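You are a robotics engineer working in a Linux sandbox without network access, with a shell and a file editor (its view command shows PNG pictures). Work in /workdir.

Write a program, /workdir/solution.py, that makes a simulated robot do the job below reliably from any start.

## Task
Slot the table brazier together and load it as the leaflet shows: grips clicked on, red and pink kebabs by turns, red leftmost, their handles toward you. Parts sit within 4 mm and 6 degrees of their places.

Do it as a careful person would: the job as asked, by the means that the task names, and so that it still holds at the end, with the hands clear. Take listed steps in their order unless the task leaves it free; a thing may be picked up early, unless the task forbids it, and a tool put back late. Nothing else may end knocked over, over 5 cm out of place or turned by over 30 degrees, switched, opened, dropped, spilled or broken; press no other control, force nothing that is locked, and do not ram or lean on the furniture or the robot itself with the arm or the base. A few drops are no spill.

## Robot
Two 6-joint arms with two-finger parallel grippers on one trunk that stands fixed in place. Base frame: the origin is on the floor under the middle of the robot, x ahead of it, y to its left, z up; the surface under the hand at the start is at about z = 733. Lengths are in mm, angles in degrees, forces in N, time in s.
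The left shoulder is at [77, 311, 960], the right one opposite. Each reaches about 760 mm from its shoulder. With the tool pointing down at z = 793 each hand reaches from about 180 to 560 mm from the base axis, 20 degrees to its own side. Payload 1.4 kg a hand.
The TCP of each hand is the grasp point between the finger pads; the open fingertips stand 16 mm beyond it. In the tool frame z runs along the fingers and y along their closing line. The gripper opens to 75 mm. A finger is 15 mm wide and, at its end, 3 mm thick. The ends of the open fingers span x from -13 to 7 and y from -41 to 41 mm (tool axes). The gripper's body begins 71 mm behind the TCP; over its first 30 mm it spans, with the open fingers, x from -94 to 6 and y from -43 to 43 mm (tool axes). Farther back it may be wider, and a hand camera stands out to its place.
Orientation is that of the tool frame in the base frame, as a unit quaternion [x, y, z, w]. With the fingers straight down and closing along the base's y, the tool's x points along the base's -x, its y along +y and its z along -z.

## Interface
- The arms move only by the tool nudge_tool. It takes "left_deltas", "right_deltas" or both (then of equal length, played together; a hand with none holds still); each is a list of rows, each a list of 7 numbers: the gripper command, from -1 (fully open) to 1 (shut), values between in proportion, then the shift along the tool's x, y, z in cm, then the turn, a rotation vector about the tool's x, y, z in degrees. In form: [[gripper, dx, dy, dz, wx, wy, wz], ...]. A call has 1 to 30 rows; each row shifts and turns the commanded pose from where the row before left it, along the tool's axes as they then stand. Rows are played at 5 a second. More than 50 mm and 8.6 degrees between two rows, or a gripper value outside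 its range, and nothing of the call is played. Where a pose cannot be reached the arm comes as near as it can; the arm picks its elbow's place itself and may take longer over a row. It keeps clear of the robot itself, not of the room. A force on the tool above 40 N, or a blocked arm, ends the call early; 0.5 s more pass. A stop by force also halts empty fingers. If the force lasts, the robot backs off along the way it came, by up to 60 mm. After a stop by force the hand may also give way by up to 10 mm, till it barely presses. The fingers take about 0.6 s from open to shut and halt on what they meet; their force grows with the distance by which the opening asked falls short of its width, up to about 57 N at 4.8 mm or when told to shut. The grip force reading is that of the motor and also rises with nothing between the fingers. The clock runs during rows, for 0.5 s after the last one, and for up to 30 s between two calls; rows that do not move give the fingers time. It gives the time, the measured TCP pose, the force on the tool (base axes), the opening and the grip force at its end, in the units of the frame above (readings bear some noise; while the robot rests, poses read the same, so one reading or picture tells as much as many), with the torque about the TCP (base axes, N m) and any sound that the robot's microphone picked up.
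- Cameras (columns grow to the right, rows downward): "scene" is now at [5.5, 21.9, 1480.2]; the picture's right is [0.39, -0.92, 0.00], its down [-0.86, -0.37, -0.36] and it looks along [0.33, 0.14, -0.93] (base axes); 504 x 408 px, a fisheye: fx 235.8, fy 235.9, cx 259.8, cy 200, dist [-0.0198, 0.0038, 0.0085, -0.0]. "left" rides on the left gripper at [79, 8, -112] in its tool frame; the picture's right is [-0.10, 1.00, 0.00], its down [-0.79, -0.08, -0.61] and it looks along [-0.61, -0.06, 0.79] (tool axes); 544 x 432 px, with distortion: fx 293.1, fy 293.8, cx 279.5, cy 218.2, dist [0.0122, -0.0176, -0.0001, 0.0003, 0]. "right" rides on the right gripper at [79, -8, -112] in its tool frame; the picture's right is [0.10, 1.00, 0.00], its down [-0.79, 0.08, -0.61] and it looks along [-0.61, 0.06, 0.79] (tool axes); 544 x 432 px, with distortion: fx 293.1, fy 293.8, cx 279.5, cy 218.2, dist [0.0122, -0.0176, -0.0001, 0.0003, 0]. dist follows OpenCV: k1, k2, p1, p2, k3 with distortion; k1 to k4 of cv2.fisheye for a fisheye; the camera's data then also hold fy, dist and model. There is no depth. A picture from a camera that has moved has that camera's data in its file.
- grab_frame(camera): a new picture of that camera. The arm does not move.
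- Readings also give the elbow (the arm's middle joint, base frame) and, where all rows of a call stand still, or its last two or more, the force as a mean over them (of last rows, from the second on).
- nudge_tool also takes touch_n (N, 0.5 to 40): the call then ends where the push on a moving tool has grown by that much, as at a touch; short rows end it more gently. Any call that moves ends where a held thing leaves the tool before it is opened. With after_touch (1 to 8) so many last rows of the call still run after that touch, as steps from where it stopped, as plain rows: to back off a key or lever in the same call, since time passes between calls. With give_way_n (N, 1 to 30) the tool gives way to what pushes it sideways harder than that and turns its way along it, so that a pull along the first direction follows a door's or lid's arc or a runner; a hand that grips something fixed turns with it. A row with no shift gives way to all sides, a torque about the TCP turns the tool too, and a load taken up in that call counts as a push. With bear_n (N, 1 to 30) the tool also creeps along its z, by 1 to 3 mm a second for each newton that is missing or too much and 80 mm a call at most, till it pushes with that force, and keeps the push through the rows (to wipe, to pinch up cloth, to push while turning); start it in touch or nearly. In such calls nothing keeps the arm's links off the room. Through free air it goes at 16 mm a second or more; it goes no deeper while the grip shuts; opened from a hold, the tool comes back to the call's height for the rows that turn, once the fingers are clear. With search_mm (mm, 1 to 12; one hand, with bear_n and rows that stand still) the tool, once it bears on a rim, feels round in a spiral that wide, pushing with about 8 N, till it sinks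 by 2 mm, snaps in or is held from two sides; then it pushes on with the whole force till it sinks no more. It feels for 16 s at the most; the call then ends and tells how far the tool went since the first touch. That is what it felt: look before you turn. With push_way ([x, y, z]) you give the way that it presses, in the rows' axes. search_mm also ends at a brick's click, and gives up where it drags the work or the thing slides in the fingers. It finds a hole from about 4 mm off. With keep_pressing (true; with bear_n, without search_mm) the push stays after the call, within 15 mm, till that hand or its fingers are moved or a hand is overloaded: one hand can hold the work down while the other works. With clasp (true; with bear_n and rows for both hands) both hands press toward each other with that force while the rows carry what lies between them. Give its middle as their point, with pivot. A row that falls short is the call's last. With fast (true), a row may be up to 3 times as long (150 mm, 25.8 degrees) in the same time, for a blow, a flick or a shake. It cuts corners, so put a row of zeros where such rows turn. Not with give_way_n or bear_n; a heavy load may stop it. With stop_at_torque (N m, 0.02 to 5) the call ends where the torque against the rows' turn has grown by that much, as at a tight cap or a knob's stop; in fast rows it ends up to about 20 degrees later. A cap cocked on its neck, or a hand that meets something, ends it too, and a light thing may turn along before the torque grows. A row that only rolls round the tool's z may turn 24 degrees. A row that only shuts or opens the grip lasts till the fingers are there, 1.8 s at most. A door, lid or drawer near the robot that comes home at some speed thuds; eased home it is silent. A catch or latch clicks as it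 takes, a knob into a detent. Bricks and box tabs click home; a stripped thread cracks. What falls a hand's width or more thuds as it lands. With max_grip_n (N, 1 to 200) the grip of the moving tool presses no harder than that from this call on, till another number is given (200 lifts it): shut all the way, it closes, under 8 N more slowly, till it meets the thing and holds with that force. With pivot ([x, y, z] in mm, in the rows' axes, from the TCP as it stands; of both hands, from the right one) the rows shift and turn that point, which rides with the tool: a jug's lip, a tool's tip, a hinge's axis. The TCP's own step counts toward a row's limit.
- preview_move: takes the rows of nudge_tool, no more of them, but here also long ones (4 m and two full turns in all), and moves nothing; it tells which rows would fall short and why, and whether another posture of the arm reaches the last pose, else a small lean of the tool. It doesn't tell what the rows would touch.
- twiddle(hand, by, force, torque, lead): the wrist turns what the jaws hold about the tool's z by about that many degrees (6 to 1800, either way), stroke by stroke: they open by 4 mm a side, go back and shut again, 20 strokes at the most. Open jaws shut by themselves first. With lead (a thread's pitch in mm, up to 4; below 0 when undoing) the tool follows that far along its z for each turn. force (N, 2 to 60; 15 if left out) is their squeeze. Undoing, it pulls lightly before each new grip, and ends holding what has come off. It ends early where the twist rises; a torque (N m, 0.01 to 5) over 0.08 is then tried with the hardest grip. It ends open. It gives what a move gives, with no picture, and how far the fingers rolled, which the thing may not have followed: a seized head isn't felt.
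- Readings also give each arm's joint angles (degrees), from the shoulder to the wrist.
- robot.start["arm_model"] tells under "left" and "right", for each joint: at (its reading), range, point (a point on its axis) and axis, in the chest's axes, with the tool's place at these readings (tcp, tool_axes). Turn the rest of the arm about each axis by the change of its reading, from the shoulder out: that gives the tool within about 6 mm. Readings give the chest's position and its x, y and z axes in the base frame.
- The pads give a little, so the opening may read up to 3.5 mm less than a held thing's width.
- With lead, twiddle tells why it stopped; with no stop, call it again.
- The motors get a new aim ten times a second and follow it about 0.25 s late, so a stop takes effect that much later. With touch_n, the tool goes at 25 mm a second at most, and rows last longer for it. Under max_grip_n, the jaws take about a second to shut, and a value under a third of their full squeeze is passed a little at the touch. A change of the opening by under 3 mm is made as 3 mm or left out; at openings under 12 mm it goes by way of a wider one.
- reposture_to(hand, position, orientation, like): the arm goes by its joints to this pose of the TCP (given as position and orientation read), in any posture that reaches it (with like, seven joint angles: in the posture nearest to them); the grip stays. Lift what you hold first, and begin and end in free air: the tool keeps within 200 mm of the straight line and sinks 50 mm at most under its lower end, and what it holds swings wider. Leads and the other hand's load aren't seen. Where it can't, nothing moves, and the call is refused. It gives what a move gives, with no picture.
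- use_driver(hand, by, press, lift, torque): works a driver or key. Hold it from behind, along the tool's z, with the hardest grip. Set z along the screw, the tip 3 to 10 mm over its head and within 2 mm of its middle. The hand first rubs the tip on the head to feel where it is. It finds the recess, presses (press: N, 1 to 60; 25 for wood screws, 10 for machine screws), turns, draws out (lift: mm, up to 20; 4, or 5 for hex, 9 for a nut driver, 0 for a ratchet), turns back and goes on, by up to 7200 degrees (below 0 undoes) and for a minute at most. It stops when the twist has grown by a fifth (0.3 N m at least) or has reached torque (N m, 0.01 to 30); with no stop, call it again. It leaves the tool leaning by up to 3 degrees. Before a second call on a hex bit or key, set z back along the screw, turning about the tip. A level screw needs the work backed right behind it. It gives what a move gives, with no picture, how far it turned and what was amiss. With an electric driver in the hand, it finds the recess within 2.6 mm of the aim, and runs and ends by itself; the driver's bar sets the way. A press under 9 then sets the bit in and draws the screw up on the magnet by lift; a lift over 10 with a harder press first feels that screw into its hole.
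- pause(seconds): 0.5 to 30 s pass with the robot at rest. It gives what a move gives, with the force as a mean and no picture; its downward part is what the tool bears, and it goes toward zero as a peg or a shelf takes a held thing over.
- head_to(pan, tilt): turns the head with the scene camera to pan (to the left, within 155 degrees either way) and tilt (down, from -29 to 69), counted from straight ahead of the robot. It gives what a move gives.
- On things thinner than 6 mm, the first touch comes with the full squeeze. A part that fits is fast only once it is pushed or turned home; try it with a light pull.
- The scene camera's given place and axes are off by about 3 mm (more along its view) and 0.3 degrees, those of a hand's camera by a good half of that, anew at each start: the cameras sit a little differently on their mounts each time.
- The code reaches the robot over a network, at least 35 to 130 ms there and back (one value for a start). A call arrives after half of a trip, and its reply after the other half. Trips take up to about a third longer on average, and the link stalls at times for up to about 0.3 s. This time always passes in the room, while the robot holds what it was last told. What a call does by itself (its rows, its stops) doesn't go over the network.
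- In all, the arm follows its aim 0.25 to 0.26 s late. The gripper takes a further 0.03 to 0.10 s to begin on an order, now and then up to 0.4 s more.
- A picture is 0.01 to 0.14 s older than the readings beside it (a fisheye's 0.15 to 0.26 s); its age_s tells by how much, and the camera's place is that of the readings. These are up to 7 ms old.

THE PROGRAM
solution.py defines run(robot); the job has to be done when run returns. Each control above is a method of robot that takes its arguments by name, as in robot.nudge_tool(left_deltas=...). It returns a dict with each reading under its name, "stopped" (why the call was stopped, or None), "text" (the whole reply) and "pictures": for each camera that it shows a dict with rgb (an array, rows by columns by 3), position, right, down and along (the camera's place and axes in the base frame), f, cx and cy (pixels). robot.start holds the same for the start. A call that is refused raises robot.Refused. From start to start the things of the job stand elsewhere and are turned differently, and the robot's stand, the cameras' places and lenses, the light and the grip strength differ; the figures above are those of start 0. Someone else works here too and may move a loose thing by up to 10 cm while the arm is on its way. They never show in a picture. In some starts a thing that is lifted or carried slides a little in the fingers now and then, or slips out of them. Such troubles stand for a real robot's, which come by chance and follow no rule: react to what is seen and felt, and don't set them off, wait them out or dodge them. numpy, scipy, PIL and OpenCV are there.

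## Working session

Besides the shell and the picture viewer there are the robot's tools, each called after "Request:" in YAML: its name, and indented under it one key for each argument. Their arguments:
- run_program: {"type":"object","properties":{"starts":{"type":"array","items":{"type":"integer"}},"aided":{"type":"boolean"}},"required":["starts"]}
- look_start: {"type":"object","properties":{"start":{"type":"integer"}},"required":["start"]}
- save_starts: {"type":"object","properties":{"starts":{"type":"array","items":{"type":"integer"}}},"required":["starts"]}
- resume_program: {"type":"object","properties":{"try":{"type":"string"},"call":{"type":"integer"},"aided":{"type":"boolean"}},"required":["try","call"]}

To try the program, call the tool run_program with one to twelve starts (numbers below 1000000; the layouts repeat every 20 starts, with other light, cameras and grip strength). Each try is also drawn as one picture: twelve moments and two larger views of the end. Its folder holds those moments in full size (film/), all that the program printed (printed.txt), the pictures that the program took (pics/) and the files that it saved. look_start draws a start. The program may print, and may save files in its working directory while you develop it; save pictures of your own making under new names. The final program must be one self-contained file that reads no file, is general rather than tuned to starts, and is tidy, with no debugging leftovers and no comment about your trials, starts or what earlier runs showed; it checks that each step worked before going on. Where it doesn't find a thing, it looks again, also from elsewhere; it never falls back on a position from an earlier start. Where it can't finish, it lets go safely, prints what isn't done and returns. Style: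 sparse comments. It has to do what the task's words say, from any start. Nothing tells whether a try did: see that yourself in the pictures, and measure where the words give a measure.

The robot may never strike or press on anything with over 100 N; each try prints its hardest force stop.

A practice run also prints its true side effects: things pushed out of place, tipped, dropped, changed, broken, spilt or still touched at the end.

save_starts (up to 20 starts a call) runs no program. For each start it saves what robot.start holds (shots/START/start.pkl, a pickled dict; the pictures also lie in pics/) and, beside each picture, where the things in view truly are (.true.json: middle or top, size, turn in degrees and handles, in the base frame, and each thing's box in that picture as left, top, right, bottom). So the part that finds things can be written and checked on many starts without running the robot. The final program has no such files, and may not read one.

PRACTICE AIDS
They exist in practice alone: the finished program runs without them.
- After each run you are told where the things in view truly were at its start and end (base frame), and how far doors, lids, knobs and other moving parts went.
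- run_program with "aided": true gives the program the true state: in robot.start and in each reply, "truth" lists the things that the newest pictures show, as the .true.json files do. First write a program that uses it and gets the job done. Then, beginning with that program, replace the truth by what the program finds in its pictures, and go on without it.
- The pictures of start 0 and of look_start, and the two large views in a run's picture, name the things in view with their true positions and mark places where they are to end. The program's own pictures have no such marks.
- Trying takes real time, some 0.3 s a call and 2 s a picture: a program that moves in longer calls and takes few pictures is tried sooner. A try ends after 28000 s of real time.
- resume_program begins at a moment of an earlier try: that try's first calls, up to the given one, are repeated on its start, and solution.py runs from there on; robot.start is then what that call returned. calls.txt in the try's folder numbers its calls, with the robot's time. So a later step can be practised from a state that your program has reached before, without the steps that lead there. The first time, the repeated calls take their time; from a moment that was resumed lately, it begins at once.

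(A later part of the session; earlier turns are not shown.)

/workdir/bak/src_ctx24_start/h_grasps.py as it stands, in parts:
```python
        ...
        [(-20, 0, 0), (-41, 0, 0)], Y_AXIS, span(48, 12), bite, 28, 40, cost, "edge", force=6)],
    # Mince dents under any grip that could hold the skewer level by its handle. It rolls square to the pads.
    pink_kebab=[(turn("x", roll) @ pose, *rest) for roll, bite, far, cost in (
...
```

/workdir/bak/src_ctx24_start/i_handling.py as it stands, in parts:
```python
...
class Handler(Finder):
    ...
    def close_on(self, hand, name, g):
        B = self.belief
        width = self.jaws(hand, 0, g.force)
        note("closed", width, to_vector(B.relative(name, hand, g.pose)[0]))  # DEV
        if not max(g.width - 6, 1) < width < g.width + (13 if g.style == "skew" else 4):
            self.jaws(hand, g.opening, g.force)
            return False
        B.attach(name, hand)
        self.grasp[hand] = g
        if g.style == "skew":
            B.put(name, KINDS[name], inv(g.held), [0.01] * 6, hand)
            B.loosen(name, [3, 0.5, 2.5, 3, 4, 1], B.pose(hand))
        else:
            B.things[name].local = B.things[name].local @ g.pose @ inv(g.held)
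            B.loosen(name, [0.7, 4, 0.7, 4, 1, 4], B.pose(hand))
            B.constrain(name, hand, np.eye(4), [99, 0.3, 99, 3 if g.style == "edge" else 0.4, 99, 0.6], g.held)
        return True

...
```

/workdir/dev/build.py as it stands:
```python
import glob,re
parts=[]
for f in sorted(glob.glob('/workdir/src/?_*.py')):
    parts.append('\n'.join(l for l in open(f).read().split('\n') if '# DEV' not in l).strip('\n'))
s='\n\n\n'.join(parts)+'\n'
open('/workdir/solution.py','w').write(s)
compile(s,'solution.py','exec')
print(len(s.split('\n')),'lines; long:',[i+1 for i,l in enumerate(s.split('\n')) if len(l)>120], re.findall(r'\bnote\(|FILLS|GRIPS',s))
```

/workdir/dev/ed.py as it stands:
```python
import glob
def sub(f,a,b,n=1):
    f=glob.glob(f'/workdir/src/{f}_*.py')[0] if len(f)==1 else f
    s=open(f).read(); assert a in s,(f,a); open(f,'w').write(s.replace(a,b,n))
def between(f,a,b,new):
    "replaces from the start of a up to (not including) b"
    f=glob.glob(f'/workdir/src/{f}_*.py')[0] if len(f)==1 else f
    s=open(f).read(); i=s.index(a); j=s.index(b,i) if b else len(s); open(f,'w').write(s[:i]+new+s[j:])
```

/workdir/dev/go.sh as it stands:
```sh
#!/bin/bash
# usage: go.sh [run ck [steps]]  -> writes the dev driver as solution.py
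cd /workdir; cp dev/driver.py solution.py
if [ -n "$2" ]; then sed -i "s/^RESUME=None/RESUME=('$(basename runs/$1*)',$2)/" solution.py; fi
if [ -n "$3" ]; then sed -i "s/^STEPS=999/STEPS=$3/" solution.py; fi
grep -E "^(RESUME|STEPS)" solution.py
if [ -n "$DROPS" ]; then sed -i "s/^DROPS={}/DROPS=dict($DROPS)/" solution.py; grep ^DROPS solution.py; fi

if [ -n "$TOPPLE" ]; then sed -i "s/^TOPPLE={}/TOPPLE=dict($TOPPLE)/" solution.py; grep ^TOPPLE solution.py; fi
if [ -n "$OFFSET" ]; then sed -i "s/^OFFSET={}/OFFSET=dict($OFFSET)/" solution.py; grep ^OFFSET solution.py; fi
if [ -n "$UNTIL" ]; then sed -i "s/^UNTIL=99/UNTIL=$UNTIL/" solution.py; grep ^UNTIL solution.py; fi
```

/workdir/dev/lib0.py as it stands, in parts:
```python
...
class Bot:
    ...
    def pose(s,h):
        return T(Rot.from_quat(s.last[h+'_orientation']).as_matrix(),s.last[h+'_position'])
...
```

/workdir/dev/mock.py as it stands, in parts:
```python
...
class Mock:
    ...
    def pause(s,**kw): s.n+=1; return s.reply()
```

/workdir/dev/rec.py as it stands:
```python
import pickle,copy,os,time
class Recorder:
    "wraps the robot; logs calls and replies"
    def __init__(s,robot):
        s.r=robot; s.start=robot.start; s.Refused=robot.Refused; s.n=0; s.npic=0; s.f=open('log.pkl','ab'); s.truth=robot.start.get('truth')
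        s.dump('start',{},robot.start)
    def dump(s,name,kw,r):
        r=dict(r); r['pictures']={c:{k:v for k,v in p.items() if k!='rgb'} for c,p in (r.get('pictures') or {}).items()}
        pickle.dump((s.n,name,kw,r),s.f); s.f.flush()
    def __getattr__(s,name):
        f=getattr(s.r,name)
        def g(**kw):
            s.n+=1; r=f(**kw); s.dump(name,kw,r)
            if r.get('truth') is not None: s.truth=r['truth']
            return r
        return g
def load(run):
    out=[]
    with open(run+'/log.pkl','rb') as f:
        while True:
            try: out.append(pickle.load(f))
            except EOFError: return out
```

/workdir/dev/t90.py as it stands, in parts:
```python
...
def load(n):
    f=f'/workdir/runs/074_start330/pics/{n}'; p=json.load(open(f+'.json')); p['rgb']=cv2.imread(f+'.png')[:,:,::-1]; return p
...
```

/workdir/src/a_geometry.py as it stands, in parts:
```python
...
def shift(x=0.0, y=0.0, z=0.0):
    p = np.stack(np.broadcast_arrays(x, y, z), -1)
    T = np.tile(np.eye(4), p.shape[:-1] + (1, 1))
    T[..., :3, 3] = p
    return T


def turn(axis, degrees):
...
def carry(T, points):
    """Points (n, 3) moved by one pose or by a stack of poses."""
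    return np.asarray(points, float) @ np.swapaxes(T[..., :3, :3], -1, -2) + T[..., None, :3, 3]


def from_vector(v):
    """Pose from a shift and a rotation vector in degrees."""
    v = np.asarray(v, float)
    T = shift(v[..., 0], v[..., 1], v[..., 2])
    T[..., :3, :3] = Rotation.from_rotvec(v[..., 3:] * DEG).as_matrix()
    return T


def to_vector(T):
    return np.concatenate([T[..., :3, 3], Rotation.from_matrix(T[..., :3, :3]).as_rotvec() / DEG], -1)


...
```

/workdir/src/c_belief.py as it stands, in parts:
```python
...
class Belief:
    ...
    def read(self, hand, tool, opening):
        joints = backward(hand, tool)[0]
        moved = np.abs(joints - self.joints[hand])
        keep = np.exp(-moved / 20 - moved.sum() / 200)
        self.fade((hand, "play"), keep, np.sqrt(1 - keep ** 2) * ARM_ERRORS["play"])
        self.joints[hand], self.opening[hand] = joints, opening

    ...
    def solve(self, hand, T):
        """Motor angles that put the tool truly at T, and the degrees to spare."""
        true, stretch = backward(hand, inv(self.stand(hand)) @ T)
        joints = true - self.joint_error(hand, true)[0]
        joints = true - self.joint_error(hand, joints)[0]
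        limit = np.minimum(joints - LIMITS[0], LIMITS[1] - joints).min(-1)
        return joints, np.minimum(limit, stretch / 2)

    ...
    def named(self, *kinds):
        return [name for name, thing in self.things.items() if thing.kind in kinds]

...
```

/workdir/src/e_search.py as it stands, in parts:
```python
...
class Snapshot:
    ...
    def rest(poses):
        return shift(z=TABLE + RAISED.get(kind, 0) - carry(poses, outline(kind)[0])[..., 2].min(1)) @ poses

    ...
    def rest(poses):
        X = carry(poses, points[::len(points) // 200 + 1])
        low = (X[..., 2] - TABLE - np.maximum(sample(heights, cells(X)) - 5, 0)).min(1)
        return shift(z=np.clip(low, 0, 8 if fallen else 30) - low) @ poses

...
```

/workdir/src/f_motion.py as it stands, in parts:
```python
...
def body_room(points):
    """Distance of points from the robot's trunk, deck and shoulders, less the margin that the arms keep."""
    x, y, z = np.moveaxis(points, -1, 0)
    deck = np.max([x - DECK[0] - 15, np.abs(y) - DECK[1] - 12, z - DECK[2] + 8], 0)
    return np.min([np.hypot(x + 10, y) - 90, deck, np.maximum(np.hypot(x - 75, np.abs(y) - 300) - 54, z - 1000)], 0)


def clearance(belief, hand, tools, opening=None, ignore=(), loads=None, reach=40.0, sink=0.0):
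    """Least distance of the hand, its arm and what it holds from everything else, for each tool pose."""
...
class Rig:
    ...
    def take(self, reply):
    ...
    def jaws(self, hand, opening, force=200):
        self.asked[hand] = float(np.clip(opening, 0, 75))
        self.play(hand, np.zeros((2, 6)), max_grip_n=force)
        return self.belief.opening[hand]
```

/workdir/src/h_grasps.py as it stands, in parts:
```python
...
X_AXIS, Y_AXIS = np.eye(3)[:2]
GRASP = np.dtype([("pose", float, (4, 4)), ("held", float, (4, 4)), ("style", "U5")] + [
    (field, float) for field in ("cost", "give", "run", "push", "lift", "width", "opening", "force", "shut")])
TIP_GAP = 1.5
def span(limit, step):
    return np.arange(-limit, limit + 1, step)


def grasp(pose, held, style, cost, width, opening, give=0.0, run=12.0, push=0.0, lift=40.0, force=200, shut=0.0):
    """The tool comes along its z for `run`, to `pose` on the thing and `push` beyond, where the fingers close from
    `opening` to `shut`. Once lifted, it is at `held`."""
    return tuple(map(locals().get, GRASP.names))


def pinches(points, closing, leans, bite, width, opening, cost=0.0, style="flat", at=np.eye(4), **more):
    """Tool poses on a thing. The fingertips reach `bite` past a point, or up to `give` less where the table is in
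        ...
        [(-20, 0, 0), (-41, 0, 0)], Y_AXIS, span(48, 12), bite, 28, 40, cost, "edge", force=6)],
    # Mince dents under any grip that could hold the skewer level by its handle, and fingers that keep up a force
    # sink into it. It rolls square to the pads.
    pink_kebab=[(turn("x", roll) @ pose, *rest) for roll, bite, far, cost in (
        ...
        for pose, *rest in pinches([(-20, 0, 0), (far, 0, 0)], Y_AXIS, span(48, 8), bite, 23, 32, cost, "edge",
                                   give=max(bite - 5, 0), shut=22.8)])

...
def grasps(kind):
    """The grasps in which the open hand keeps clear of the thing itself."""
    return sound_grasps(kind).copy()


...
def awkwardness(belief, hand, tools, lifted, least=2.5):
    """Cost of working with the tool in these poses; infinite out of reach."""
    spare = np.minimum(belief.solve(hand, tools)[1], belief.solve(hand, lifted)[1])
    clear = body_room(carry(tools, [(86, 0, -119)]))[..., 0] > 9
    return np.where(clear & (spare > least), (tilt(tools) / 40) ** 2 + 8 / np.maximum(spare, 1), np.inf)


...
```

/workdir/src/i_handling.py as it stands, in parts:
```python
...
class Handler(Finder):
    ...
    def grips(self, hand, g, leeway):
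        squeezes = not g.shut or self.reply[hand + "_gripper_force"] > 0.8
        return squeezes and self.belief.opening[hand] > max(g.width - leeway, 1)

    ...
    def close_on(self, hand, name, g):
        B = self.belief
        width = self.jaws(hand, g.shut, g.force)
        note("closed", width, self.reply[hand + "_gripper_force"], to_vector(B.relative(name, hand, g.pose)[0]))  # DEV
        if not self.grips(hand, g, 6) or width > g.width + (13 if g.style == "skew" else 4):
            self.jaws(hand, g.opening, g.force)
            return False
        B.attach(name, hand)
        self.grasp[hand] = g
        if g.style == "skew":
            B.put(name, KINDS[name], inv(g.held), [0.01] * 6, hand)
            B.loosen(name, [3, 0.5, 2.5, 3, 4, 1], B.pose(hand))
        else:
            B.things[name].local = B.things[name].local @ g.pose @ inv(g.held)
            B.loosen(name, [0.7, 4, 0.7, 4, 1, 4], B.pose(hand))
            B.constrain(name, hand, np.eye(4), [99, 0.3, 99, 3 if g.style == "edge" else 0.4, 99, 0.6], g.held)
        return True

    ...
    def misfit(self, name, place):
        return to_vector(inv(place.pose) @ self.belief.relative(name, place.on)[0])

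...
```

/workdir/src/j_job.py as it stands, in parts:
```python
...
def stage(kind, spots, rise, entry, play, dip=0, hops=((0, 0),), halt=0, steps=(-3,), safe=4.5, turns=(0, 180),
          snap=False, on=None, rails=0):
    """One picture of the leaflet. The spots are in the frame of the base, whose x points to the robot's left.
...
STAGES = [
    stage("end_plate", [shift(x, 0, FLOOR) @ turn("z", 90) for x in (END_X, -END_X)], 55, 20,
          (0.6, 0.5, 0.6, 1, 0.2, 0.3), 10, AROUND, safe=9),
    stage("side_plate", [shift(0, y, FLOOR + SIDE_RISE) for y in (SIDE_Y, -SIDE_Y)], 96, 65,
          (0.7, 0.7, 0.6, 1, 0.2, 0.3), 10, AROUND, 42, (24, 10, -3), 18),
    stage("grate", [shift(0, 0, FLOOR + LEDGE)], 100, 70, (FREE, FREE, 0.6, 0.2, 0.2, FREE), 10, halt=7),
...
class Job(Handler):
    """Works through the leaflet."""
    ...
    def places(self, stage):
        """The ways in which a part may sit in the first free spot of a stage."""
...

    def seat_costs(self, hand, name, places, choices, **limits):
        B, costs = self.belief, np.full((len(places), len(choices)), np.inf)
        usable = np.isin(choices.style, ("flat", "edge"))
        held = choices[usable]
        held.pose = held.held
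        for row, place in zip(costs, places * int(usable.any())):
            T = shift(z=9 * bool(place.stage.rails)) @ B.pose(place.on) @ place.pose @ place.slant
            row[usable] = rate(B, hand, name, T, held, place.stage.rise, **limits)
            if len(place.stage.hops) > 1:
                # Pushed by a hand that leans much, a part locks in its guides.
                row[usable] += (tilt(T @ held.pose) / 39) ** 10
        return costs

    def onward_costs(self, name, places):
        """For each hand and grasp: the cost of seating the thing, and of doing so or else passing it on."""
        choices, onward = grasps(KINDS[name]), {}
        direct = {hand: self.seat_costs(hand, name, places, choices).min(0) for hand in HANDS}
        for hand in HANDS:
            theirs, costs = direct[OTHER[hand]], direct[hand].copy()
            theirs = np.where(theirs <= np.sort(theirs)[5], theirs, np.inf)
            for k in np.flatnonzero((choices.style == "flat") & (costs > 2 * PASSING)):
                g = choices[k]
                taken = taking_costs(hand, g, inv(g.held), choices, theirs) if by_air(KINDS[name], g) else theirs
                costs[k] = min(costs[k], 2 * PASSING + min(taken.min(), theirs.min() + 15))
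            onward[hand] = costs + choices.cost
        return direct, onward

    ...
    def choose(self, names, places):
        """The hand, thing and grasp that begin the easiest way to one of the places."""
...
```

View /workdir/v/o.png

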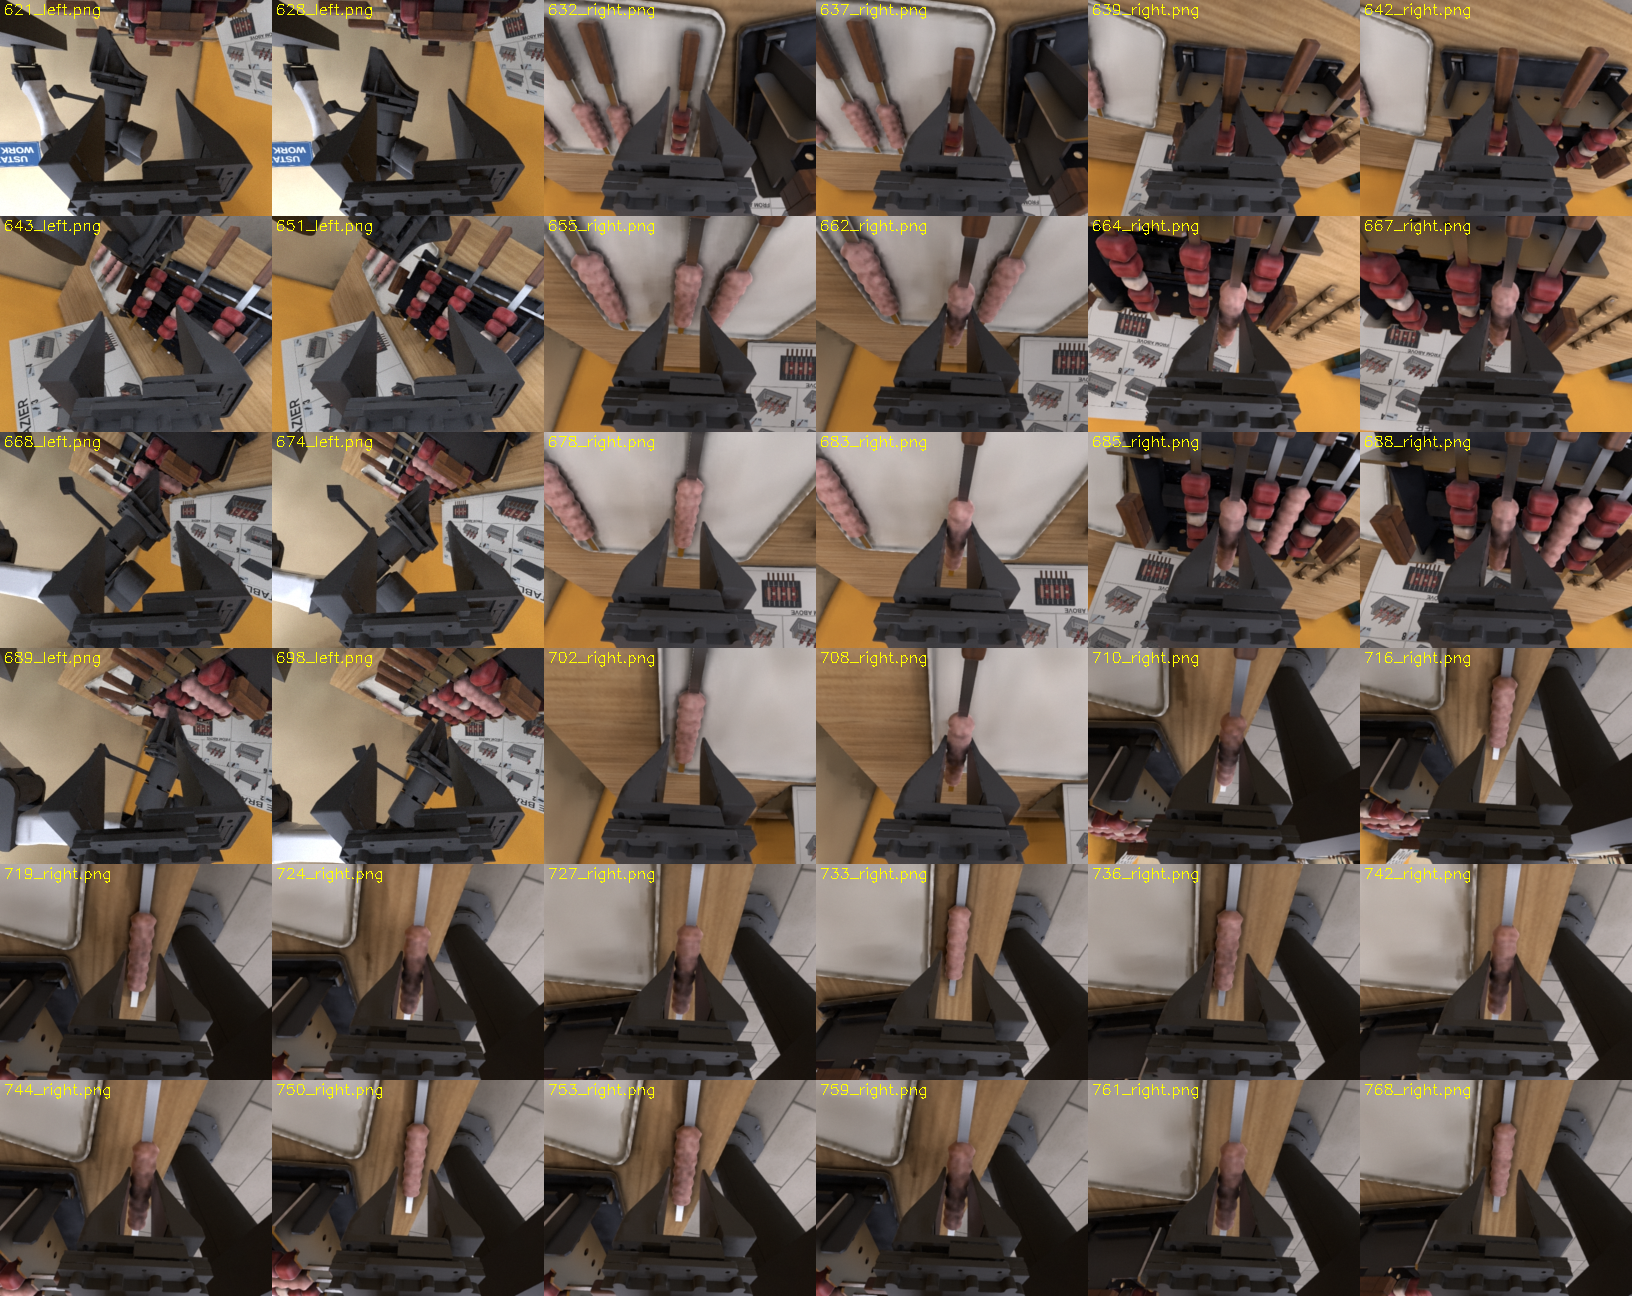

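```bash
cd /workdir/dev; python3 - <<'EOF'
from ed import *
sub('h','''GRASP = np.dtype([("pose", float, (4, 4)), ("held", float, (4, 4)), ("style", "U5")] + [
    (field, float) for field in ("cost", "give", "run", "push", "lift", "width", "opening", "force", "shut")])''','''GRASP = np.dtype([("pose", float, (4, 4)), ("held", float, (4, 4)), ("style", "U5"), ("soft", bool)] + [
    (field, float) for field in ("cost", "give", "run", "push", "lift", "width", "opening", "force")])''')
sub('h','force=200, shut=0.0):','force=200, soft=False):')
sub('h','''where the fingers close from
    `opening` to `shut`. Once lifted, it is at `held`.''','''where the fingers close from
    `opening`. Once lifted, it is at `held`.''')
sub('h','give=max(bite - 5, 0), shut=22.8)])','give=max(bite - 5, 0), force=3.5, soft=True)])')
sub('h','''    # Mince dents under any grip that could hold the skewer level by its handle, and fingers that keep up a force
    # sink into it. It rolls square to the pads.''','''    # Mince dents under any grip that could hold the skewer level by its handle. It rolls square to the pads.''')
sub('i','not g.shut or','not g.soft or')
sub('i','''        width = self.jaws(hand, g.shut, g.force)
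''','''        width = self.jaws(hand, 0, g.force)
        if g.soft and self.grips(hand, g, 6):
            # Fingers that keep up a force sink into the thing, so they are halted where they come to rest.
            self.take(self.robot.pause(seconds=1))
            width = self.jaws(hand, B.opening[hand] - 0.15, g.force)
''')
EOF
grep -n "def checkpoint" -A32 hook.py; python3 lg.py 088_start438 | grep -n -E "choose|put " | tail -8; ls ../runs/088_start438/ck* | tail -5
```

```text
45:def checkpoint(R,tag=''):
46-    d={k:v for k,v in R.__dict__.items() if k not in('robot','_view','_before','reply','view','shots')}
47-    d['lens']={k:slim_view(v) for k,v in d['lens'].items()}; pickle.dump(d,open(f'ck{R.robot.n}.pk','wb')); log(f'CHECKPOINT {R.robot.n} {tag} t={time.time()-T0:.0f} M{__import__("resource").getrusage(0).ru_maxrss//1000}')
48-def restore(R,run,n):
49-    R.__dict__.update(pickle.load(open(f'/workdir/runs/{run}/ck{n}.pk','rb'))); R.robot.n=n; up(R.belief); R.take(R.robot.start)
50-    for p in R.placed.values(): p.__dict__.setdefault('on','base')
51-    R.__dict__.setdefault("centred",False)
52-    R.missed=[m for m in R.missed if len(m)==3]
53-def state(R,h):
54-    r=R.reply; return f"lag{R.lag(h)} F{np.array(r[h+'_wrist_force'])} w{r[h+'_grip_width']} gf{r[h+'_gripper_force']} {r['stopped'] or ''}"
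55-def snap(B,name):
56-    T=B.pose(name); p=T[:3,3]
57-    W=shift(p[0],p[1],0)@turn('z',heading(T))@turn('x',99.0); W[2,3]+=TABLE-carry(W,B.shape(name).corners)[:,2].min()
58-    B.put(name,'end_plate',W,[.2]*6); B.loosen(name,[1.5,1.5,0,0,0,1],shift(*carry(W,[(0,0,62)])[0]))
59-def upgrade(R):
60-    B=R.belief
61-    up(B)
62-def up(B):
63-    B.__dict__.setdefault('on_edge',set())
64-    if not hasattr(B,'pressing'): B.pressing=dict.fromkeys(HANDS,0.0)
65-    if not hasattr(B,'quirky'):
66-        B.quirky=dict.fromkeys(HANDS,np.zeros(6))
67-        for h in HANDS: B.renew((h,'quirk'),[.01]*6)
68-    return B
69-def tr(R,key):
70-    return [(t['centre'],t['yaw'],t['tilt']) for t in R.robot.truth if key in t['name']]
71-
72-def err(B,n,tr):
73-    k=B.things[n].kind; T=B.pose(n); c=carry(T,[SHAPES[k].middle])[0]
74-    ts=[true_pose(t)[1] for t in tr if KIND.get(t['name'])==k]
75-    if not ts: return ''
76-    W=min(ts,key=lambda W:norm(carry(W,[SHAPES[k].middle])[0]-c))
77-    return f"{norm(carry(W,[SHAPES[k].middle])[0]-c):.0f}/{abs(wrap(heading(T)-heading(W),180)):.0f}"+(f"/{np.arccos(np.clip(T[:3,2]@W[:3,2],-1,1))/DEG:.0f}" if k in('grip','end_plate') else '')
219:  choose ('right', 'red_kebab3') flat [-112.7 0. 5. 0. 172. 0. ] 0.5
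224:  put red_kebab3 right ('red_kebab', 2) [0.3]
230:  choose ('right', 'pink_kebab2') edge [-23.2 0. 7.1 0. 156. 0. ] 3.8
235:  put pink_kebab2 right ('pink_kebab', 0) [2.8]
241:  choose ('right', 'pink_kebab3') edge [-22. 0. 7.1 0. 164. 0. ] 3.3
246:  put pink_kebab3 right ('pink_kebab', 1) [2.4]
252:  choose ('right', 'pink_kebab1') edge [-48.4 0. 6.7 0. 132. 0. ] 6.7
257:  put pink_kebab1 right ('pink_kebab', 2) [3.4]
../runs/088_start438/ck617.pk
../runs/088_start438/ck66.pk
../runs/088_start438/ck74.pk
../runs/088_start438/ck85.pk
../runs/088_start438/ck95.pk
```

```bash
cd /workdir/dev; grep CHECKPOINT ../runs/088_start438/dev.log | tail -4 | cut -c1-50; cat > t112.py <<'EOF'
import sys,pickle; sys.path[:0]=['/workdir/src']
from j_job import *
import hook
np.set_printoptions(precision=1,suppress=True,linewidth=200)
R=Job.__new__(Job); R.__dict__.update(pickle.load(open(f'/workdir/runs/088_start438/ck{sys.argv[1]}.pk','rb'))); B=R.belief
name=[n for n in B.named('pink_kebab') if n not in R.placed][0]
print(to_vector(B.pose('base')), name, B.things[name].parent)
def costs(x,y,a,**lim):
    B.things['base'].local=shift(x,y,TABLE)@turn('z',a)
    pl=R.places(STAGES[6]); ch=grasps('pink_kebab')
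    return ch,pl,{h:R.seat_costs(h,name,pl,ch,**lim)[0] for h in HANDS}
ch,pl,c=costs(470,1,-77)
T=B.pose('base')@pl[0].pose
for h in HANDS:
    tools=T@ch.pose; lifted=shift(z=45)@tools
    sp=np.minimum(B.solve(h,tools)[1],B.solve(h,lifted)[1]); cam=body_room(carry(tools,[(86,0,-119)]))[...,0]
    room=clearance(B,h,np.array([tools,lifted,tools@shift(z=-12)]),32,[name,OTHER[h],'tray'],{},12,12).min(0)
    for k in np.argsort(-np.minimum(room,sp))[:14]: print(h,to_vector(ch.pose[k]),ch.cost[k],'spare %.1f cam %.0f room %.1f cost %.1f'%(sp[k],cam[k],room[k],c[h][k]))
for a in (-103,-90,-77):
    print(a)
    for y in (-70,-30,0,40,90):
        print(y,[ '%4.1f/%4.1f'%tuple((v+ch.cost).min() for v in costs(x,y,a)[2].values()) for x in (410,440,470,500,520)])
EOF
python3 t112.py $(grep CHECKPOINT ../runs/088_start438/dev.log | tail -3 | head -1 | cut -d' ' -f2)
```

```text
CHECKPOINT 587 p3 clock 1019 B:7/0 G:6/0 S1:8/0 S2
CHECKPOINT 598 p3 clock 1037 B:7/0 G:6/0 S1:8/0 S2
CHECKPOINT 611 p1 clock 1062 B:7/0 G:6/0 S1:8/0 S2
CHECKPOINT 617 end t=1389 M347
[473.4  -2.6 732.5   0.    0.1 -77. ] pink_kebab1 right
left [-48.4   0.    6.7   0.  132.    0. ] 1.7 spare 16.8 cam 134 room 2.9 cost 3.7
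left [-46.3   1.5   8.4  -3.7 147.5 -12.9] 2.5 spare 17.3 cam 144 room 2.4 cost inf
left [-47.4   1.3   7.5  -4.4 139.6 -12.2] 2.5 spare 25.8 cam 137 room 2.4 cost inf
left [-45.1   1.6   9.   -2.9 155.5 -13.6] 2.5 spare 8.3 cam 153 room 1.9 cost inf
left [-48.4   1.2   6.6  -5.1 131.6 -11.5] 2.5 spare 33.8 cam 133 room 0.5 cost 3.7
left [-27.4   1.2   6.6  -5.1 131.6 -11.5] 2.0 spare 30.2 cam 154 room 0.2 cost inf
left [-48.4  -1.2   6.6   5.1 131.6  11.5] 2.5 spare -0.1 cam 135 room 0.5 cost 3.7
left [-44.7   0.    3.3   0.  132.    0. ] 0.5 spare 16.7 cam 138 room -0.1 cost inf
left [-41.    1.7   9.8 170.    0.    0. ] 2.5 spare 2.0 cam 363 room -0.1 cost inf
left [-26.4   1.3   7.5  -4.4 139.6 -12.2] 2.0 spare 21.8 cam 158 room -0.2 cost inf
left [-47.4   0.    7.7   0.  140.    0. ] 1.7 spare 7.9 cam 139 room -0.5 cost inf
left [-25.3   1.5   8.4  -3.7 147.5 -12.9] 2.0 spare 12.7 cam 164 room -0.8 cost inf
left [-21.4   1.7   9.8 169.6   1.   11.9] 2.0 spare 2.5 cam 365 room -1.1 cost inf
left [-43.8   1.7   9.5  -2.  163.4 -14.3] 2.5 spare -1.1 cam 165 room 0.9 cost inf
right [-48.4   0.    6.7   0.  132.    0. ] 1.7 spare 48.8 cam 134 room 2.9 cost 3.4
right [-46.3   1.5   8.4  -3.7 147.5 -12.9] 2.5 spare 56.5 cam 144 room 2.4 cost inf
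right [-47.4   1.3   7.5  -4.4 139.6 -12.2] 2.5 spare 61.1 cam 137 room 2.4 cost inf
right [-45.1   1.6   9.   -2.9 155.5 -13.6] 2.5 spare 43.0 cam 153 room 1.9 cost inf
right [-43.8   1.7   9.5  -2.  163.4 -14.3] 2.5 spare 29.4 cam 165 room 0.9 cost inf
right [-48.4  -1.2   6.6   5.1 131.6  11.5] 2.5 spare 46.0 cam 135 room 0.5 cost 3.4
right [-48.4   1.2   6.6  -5.1 131.6 -11.5] 2.5 spare 51.7 cam 133 room 0.5 cost 3.4
right [-27.4   1.2   6.6  -5.1 131.6 -11.5] 2.0 spare 56.8 cam 154 room 0.2 cost inf
right [-42.4   1.7   9.8  -1.  171.4 -15. ] 2.5 spare 14.9 cam 179 room -0.0 cost inf
right [-44.7   0.    3.3   0.  132.    0. ] 0.5 spare 49.4 cam 138 room -0.1 cost inf
right [-26.4   1.3   7.5  -4.4 139.6 -12.2] 2.0 spare 66.5 cam 158 room -0.2 cost inf
right [-47.4   0.    7.7   0.  140.    0. ] 1.7 spare 57.7 cam 139 room -0.5 cost inf
right [-25.3   1.5   8.4  -3.7 147.5 -12.9] 2.0 spare 54.9 cam 164 room -0.8 cost inf
right [-21.4   1.7   9.8  -1.  171.4 -15. ] 2.0 spare 9.1 cam 200 room -1.1 cost inf
-103
-70 [' 5.1/ inf', ' 5.1/ 5.2', ' 5.2/ 5.1', ' 5.2/ 5.1', ' 5.3/ 5.1']
-30 [' 5.1/ inf', ' 5.1/ 5.1', ' 5.1/ 5.1', ' 5.1/ 5.1', ' 5.2/ 5.1']
0 [' 5.1/ inf', ' 5.1/ 5.1', ' 5.1/ 5.1', ' 5.1/ 5.1', ' 5.1/ 5.1']
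40 [' 5.1/ inf', ' 5.1/ 5.1', ' 5.1/ 5.1', ' 5.1/ 5.1', ' 5.1/ 5.1']
90 [' 5.1/ 5.8', ' 5.1/ 5.1', ' 5.1/ 5.1', ' 5.1/ 5.1', ' 5.1/ 5.1']
-90
-70 [' 5.3/ 5.2', ' 5.4/ 5.2', ' 5.7/ 5.2', ' 6.7/ 5.1', ' inf/ 5.1']
-30 [' 5.1/ 5.2', ' 5.2/ 5.2', ' 5.2/ 5.1', ' 5.3/ 5.1', ' 5.4/ 5.1']
0 [' 5.1/ 5.2', ' 5.1/ 5.1', ' 5.1/ 5.1', ' 5.2/ 5.1', ' 5.2/ 5.1']
40 [' 5.1/ 5.1', ' 5.1/ 5.1', ' 5.1/ 5.1', ' 5.1/ 5.1', ' 5.1/ 5.1']
90 [' 5.1/ 5.1', ' 5.1/ 5.1', ' 5.1/ 5.1', ' 5.1/ 5.1', ' 5.1/ 5.1']
-77
-70 [' inf/ 5.2', ' inf/ 5.2', ' inf/ 5.1', ' inf/ 5.1', ' inf/ 5.1']
-30 [' 5.5/ 5.2', ' 5.8/ 5.2', ' 7.2/ 5.1', ' inf/ 5.1', ' inf/ 5.1']
0 [' 5.2/ 5.2', ' 5.3/ 5.1', ' 5.4/ 5.1', ' 5.8/ 5.1', ' 7.1/ 5.1']
40 [' 5.1/ 5.1', ' 5.1/ 5.1', ' 5.2/ 5.1', ' 5.3/ 5.1', ' 5.4/ 5.1']
90 [' 5.1/ 5.1', ' 5.1/ 5.1', ' 5.1/ 5.1', ' 5.1/ 5.1', ' 5.2/ 5.1']
```

```bash
cd /workdir/dev; python3 - <<'EOF'
from ed import *
sub('j','''        direct = {hand: self.seat_costs(hand, name, places, choices).min(0) for hand in HANDS}
''','''        for least, tightest in ((2.5, 2), (1.5, 0), (0.5, -2)):
            direct = {hand: self.seat_costs(hand, name, places, choices, least, tightest).min(0) for hand in HANDS}
            if np.isfinite(list(direct.values())).any() and self.setbacks < 6 - 2 * tightest:
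                break
''')
sub('j','def seat_costs(self, hand, name, places, choices, **limits):','def seat_costs(self, hand, name, places, choices, least, tightest):')
sub('j','place.stage.rise, **limits)','place.stage.rise, least, tightest)')
sub('j','''        """For each hand and grasp: the cost of seating the thing, and of doing so or else passing it on."""''','''        """For each hand and grasp: the cost of seating the thing, and of doing so or else passing it on.
        Tight grasps count only where there is no other, or after setbacks."""''')
EOF
grep -n "seat_costs" ../src/*.py *.py | grep -v "^t[0-9]" ; cat > t113.py <<'EOF'
import sys,pickle,glob; sys.path[:0]=['/workdir/src']
from j_job import *
import hook
np.set_printoptions(precision=1,suppress=True,linewidth=200)
out={}
for run in sorted(glob.glob('/workdir/runs/088*')):
    seen=set()
    for f in sorted(glob.glob(run+'/ck*.pk'),key=lambda f:int(f.split('ck')[-1][:-3])):
        R=Job.__new__(Job); R.__dict__.update(pickle.load(open(f,'rb'))); B=R.belief
        if len(R.placed)<1 or len(R.placed) in seen or len(R.placed)==15: continue
        seen.add(len(R.placed))
        due=next(filter(R.places,STAGES)); pl=R.places(due); ch=grasps(due.kind); ch=ch[np.isin(ch.style,('flat','edge'))]
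        names=[n for n in B.named(due.kind) if n not in R.placed]
        best=[]
        for h in HANDS:
            b=-9
            for p in pl:
                T=shift(z=9*bool(due.rails))@B.pose(p.on)@p.pose; tools=T@ch.held; lifted=shift(z=due.rise)@tools
                ok=np.isfinite(awkwardness(B,h,tools,lifted))
                for size in set(ch.opening[ok]):
                    k=ok&(ch.opening==size)
                    b=max(b,clearance(B,h,np.array([tools[k],lifted[k],tools[k]@shift(z=-12)]),size,names+[OTHER[h],'tray'],{},12,12).min(0).max())
            best.append(b)
        out.setdefault(pl[0].spot,[]).append(max(best))
for k,v in out.items(): print(k,np.array(v))
EOF
python3 t113.py
```

```text
../src/j_job.py:188:    def seat_costs(self, hand, name, places, choices, least, tightest):
../src/j_job.py:206:            direct = {hand: self.seat_costs(hand, name, places, choices, least, tightest).min(0) for hand in HANDS}
../src/j_job.py:319:        costs = self.seat_costs(hand, name, places, self.actual_grasp(hand, name), least=0, tightest=-3)[:, 0]
('end_plate', 1) [12. 12. 12. 12. 12. 12. 12. 12. 12. 12. 12. 12.]
('side_plate', 0) [12. 12. 12. 12. 12. 12. 12. 12. 12. 12. 12. 12.]
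('side_plate', 1) [12. 12. 12. 12. 12. 12. 12. 12. 12. 12. 12. 12.]
('grate', 0) [12. 12. 12. 12. 12. 12. 12. 12. 12. 12. 12. 12.]
('briquette', 0) [12. 12. 12. 12. 12. 12. 12. 12. 12. 12. 12. 12.]
('briquette', 1) [12.  12.  12.  12.  12.  12.  12.  12.  12.  12.  12.  11.2]
('grip', 0) [12. 12. 12. 12. 12. 12. 12. 12. 12. 12. 12. 12.]
('grip', 1) [12. 12. 12. 12. 12. 12. 12. 12. 12. 12. 12. 12.]
('red_kebab', 0) [12. 12. 12. 12. 12. 12. 12. 12. 12. 12. 12. 12.]
('red_kebab', 1) [12. 12. 12. 12. 12. 12. 12. 12. 12. 12. 12. 12.]
('red_kebab', 2) [12. 12. 12. 12. 12. 12. 12. 12. 12. 12. 12. 12.]
('pink_kebab', 0) [3.9 4.2 4.3 4.7 4.4 4.4 4.2 4.  4.1 4.3 3.9 4.4]
('pink_kebab', 1) [4.  4.7 4.4 4.1 4.5 4.4 4.1 4.2 3.7 4.5 3.9 4.3]
('pink_kebab', 2) [3.  2.2 2.8 2.6 2.7 2.6 2.9 2.6 2.8 2.3 2.9 2.9]
```

```bash
cd /workdir/dev; cat > t114.py <<'EOF'
import sys,pickle; sys.path[:0]=['/workdir/src']
from j_job import *
import hook
np.set_printoptions(precision=1,suppress=True,linewidth=200)
R=Job.__new__(Job); R.__dict__.update(pickle.load(open(f'/workdir/runs/088_start438/ck587.pk','rb'))); B=R.belief
name=[n for n in B.named('pink_kebab') if n not in R.placed][0]
pl=R.places(STAGES[6]); T=B.pose('base')@pl[0].pose
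for op in (32,30):
 for x in (-20,-41):
  for bite in (11,6):
    ch=np.array(pinches([(x,0,0)],Y_AXIS,span(56,8),bite,23,op),GRASP).view(np.recarray); tools=T@ch.pose
    room=clearance(B,'right',np.array([tools,shift(z=45)@tools,tools@shift(z=-12)]),op,[name,'left','tray'],{},12,12).min(0)
    print(op,x,bite,room[np.isfinite(awkwardness(B,'right',tools,tools))])
g=[n for n,p in R.placed.items() if p.spot==('grip',1)][0]
L0=B.things[g].local.copy()
for d in (0,1,2,3,4,6):
    B.things[g].local=L0.copy(); B.things[g].local[0,3]-=np.sign(L0[0,3])*d
    h,n,gr=R.choose([name],pl); tools=T@gr.held
    print(d,h,to_vector(gr.pose),clearance(B,h,tools,32,[name,'left','tray'],{},12,12))
EOF
python3 t114.py
```

```text
32 -20 11 [-4.5 -4.5 -4.5 -4.5 -4.6 -5.1 -6.  -6. ]
32 -20 6 [-4.4 -4.5 -4.5 -4.5 -4.5 -4.6 -4.6 -5.5]
32 -41 11 [ 0.3 -0.1 -3.9 -4.4 -4.5 -4.5 -6.1 -6.1]
32 -41 6 [ 0.3  2.9 -0.5 -3.6 -4.4 -4.5 -4.5 -5.5]
30 -20 11 [-5.4 -5.4 -5.5 -5.5 -5.5 -5.6 -5.6 -5.7]
30 -20 6 [-4.  -5.1 -5.4 -5.4 -5.5 -5.5 -5.6 -5.6]
30 -41 11 [ 0.3  0.  -3.  -4.5 -5.4 -5.5 -5.5 -5.6]
30 -41 6 [ 0.3  2.9 -0.5 -2.7 -4.1 -5.2 -5.5 -5.6]
0 right [-48.4   0.    6.7   0.  132.    0. ] 2.945892333984375
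1 right [-48.4   0.    6.7   0.  132.    0. ] 2.945892333984375
2 right [-48.4   0.    6.7   0.  132.    0. ] 2.945892333984375
3 right [-48.4   0.    6.7   0.  132.    0. ] 2.945892333984375
4 right [-48.4   0.    6.7   0.  132.    0. ] 2.945892333984375
6 right [-48.4   0.    6.7   0.  132.    0. ] 2.945892333984375
```

```bash
cd /workdir/dev; python3 - <<'EOF'
s=open('t114.py').read()
a=s.index('for op in'); b=s.index("g=[n")
s=s[:a]+s[b:].replace("('grip',1)","('side_plate',0)").replace("B.things[g].local[0,3]-=np.sign(L0[0,3])*d","B.things[g].local[2,3]+=d")
open('t114.py','w').write(s)
EOF
python3 t114.py; cd ..; bash dev/go.sh
```

```text
0 right [-48.4   0.    6.7   0.  132.    0. ] 2.945892333984375
1 right [-48.4   0.    6.7   0.  132.    0. ] 2.603165626525879
2 right [-48.4   0.    6.7   0.  132.    0. ] 1.860020637512207
3 right [-48.4   0.    6.7   0.  132.    0. ] 1.1168756484985352
4 right [-48.4   0.    6.7   0.  132.    0. ] 0.3737311363220215
6 right [-47.4   0.    7.7   0.  140.    0. ] -0.5300149917602539
RESUME=None
STEPS=999
```

```bash
cd /workdir/dev; cat > t115.py <<'EOF'
import sys,pickle,glob; sys.path[:0]=['/workdir/src']
from j_job import *
import hook
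np.set_printoptions(precision=1,suppress=True,linewidth=200)
def load():
    R=Job.__new__(Job); R.__dict__.update(pickle.load(open(f'/workdir/runs/088_start438/ck587.pk','rb'))); return R,R.belief
R,B=load(); name=[n for n in B.named('pink_kebab') if n not in R.placed][0]
pl=R.places(STAGES[6]); T=B.pose('base')@pl[0].pose; g=R.choose([name],pl)[2]
for n in B.things:
    c=clearance(B,'right',T@g.held,32,[m for m in B.things if m!=n]+['left'],{},12,12) if n!=name else 12
    if c<12: print(n,R.placed[n].spot,c,R.misfit(n,R.placed[n]))
B.on_edge.add(name); pl=R.places(STAGES[6]); print({h:v.min() for h,v in R.onward_costs(name,pl)[0].items()})
rng=np.random.default_rng(0); res=[]
for k in range(25):
    R,B=load(); pl=R.places(STAGES[6])
    for n in R.placed: B.things[n].local=B.things[n].local@from_vector(rng.normal(0,1,6)*[1.2,1.2,1.2,1.5,0.7,0.7])
    ch=grasps('pink_kebab')
    res.append([np.isfinite(R.seat_costs('right',name,pl,ch,2.5,t)).any() for t in (2,0,-2)])
print(np.mean(res,0))
EOF
python3 t115.py
```

```text
side_plate1 ('side_plate', 0) 2.945892333984375 [ 0.1 -0.1 -0.3  0.2  0.  -0.1]
red_kebab3 ('red_kebab', 2) 3.077983856201172 [ 1.6 -0.1  0.  -1.7 -0.2 -0.4]
grip1 ('grip', 1) 3.341907501220703 [-0.1 -0.1 -0.2 -0.4  0.2 -0.2]
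end_plate2 ('end_plate', 1) 4.708429336547852 [-0.1 -0.  -0.2  0.1  0.1  0. ]
{'left': np.float64(2.851726947539245), 'right': np.float64(2.7600656148620573)}
[0.4 1.  1. ]
```

```bash
cd /workdir; python3 dev/build.py; wc -l solution.py; cp solution.py bak/solution_ctx26a.py; python3 -c "import ast;ast.parse(open('solution.py').read())"; diff bak/solution_ctx24a.py solution.py
```

```text
2975 lines; long: [] []
2974 solution.py
1881,1882c1881,1882
< GRASP = np.dtype([("pose", float, (4, 4)), ("held", float, (4, 4)), ("style", "U5")] + [
<     (field, float) for field in ("cost", "give", "run", "push", "lift", "width", "opening", "force", "shut")])
---
> GRASP = np.dtype([("pose", float, (4, 4)), ("held", float, (4, 4)), ("style", "U5"), ("soft", bool)] + [
>     (field, float) for field in ("cost", "give", "run", "push", "lift", "width", "opening", "force")])
1890c1890
< def grasp(pose, held, style, cost, width, opening, give=0.0, run=12.0, push=0.0, lift=40.0, force=200, shut=0.0):
---
> def grasp(pose, held, style, cost, width, opening, give=0.0, run=12.0, push=0.0, lift=40.0, force=200, soft=False):
1892c1892
<     `opening` to `shut`. Once lifted, it is at `held`."""
---
>     `opening`. Once lifted, it is at `held`."""
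1968,1969c1968
<     # Mince dents under any grip that could hold the skewer level by its handle, and fingers that keep up a force
<     # sink into it. It rolls square to the pads.
---
>     # Mince dents under any grip that could hold the skewer level by its handle. It rolls square to the pads.
1973c1972
<                                    give=max(bite - 5, 0), shut=22.8)])
---
>                                    give=max(bite - 5, 0), force=3.5, soft=True)])
2113c2112
<         squeezes = not g.shut or self.reply[hand + "_gripper_force"] > 0.8
---
>         squeezes = not g.soft or self.reply[hand + "_gripper_force"] > 0.8
2157c2156,2160
<         width = self.jaws(hand, g.shut, g.force)
---
>         width = self.jaws(hand, 0, g.force)
>         if g.soft and self.grips(hand, g, 6):
>             # Fingers that keep up a force sink into the thing, so they are halted where they come to rest.
>             self.take(self.robot.pause(seconds=1))
>             width = self.jaws(hand, B.opening[hand] - 0.15, g.force)
2606c2609
<     def seat_costs(self, hand, name, places, choices, **limits):
---
>     def seat_costs(self, hand, name, places, choices, least, tightest):
2613c2616
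<             row[usable] = rate(B, hand, name, T, held, place.stage.rise, **limits)
---
>             row[usable] = rate(B, hand, name, T, held, place.stage.rise, least, tightest)
2620c2623,2624
<         """For each hand and grasp: the cost of seating the thing, and of doing so or else passing it on."""
---
>         """For each hand and grasp: the cost of seating the thing, and of doing so or else passing it on.
>         Tight grasps count only where there is no other, or after setbacks."""
2622c2626,2629
<         direct = {hand: self.seat_costs(hand, name, places, choices).min(0) for hand in HANDS}
---
>         for least, tightest in ((2.5, 2), (1.5, 0), (0.5, -2)):
>             direct = {hand: self.seat_costs(hand, name, places, choices, least, tightest).min(0) for hand in HANDS}
>             if np.isfinite(list(direct.values())).any() and self.setbacks < 6 - 2 * tightest:
>                 break
```

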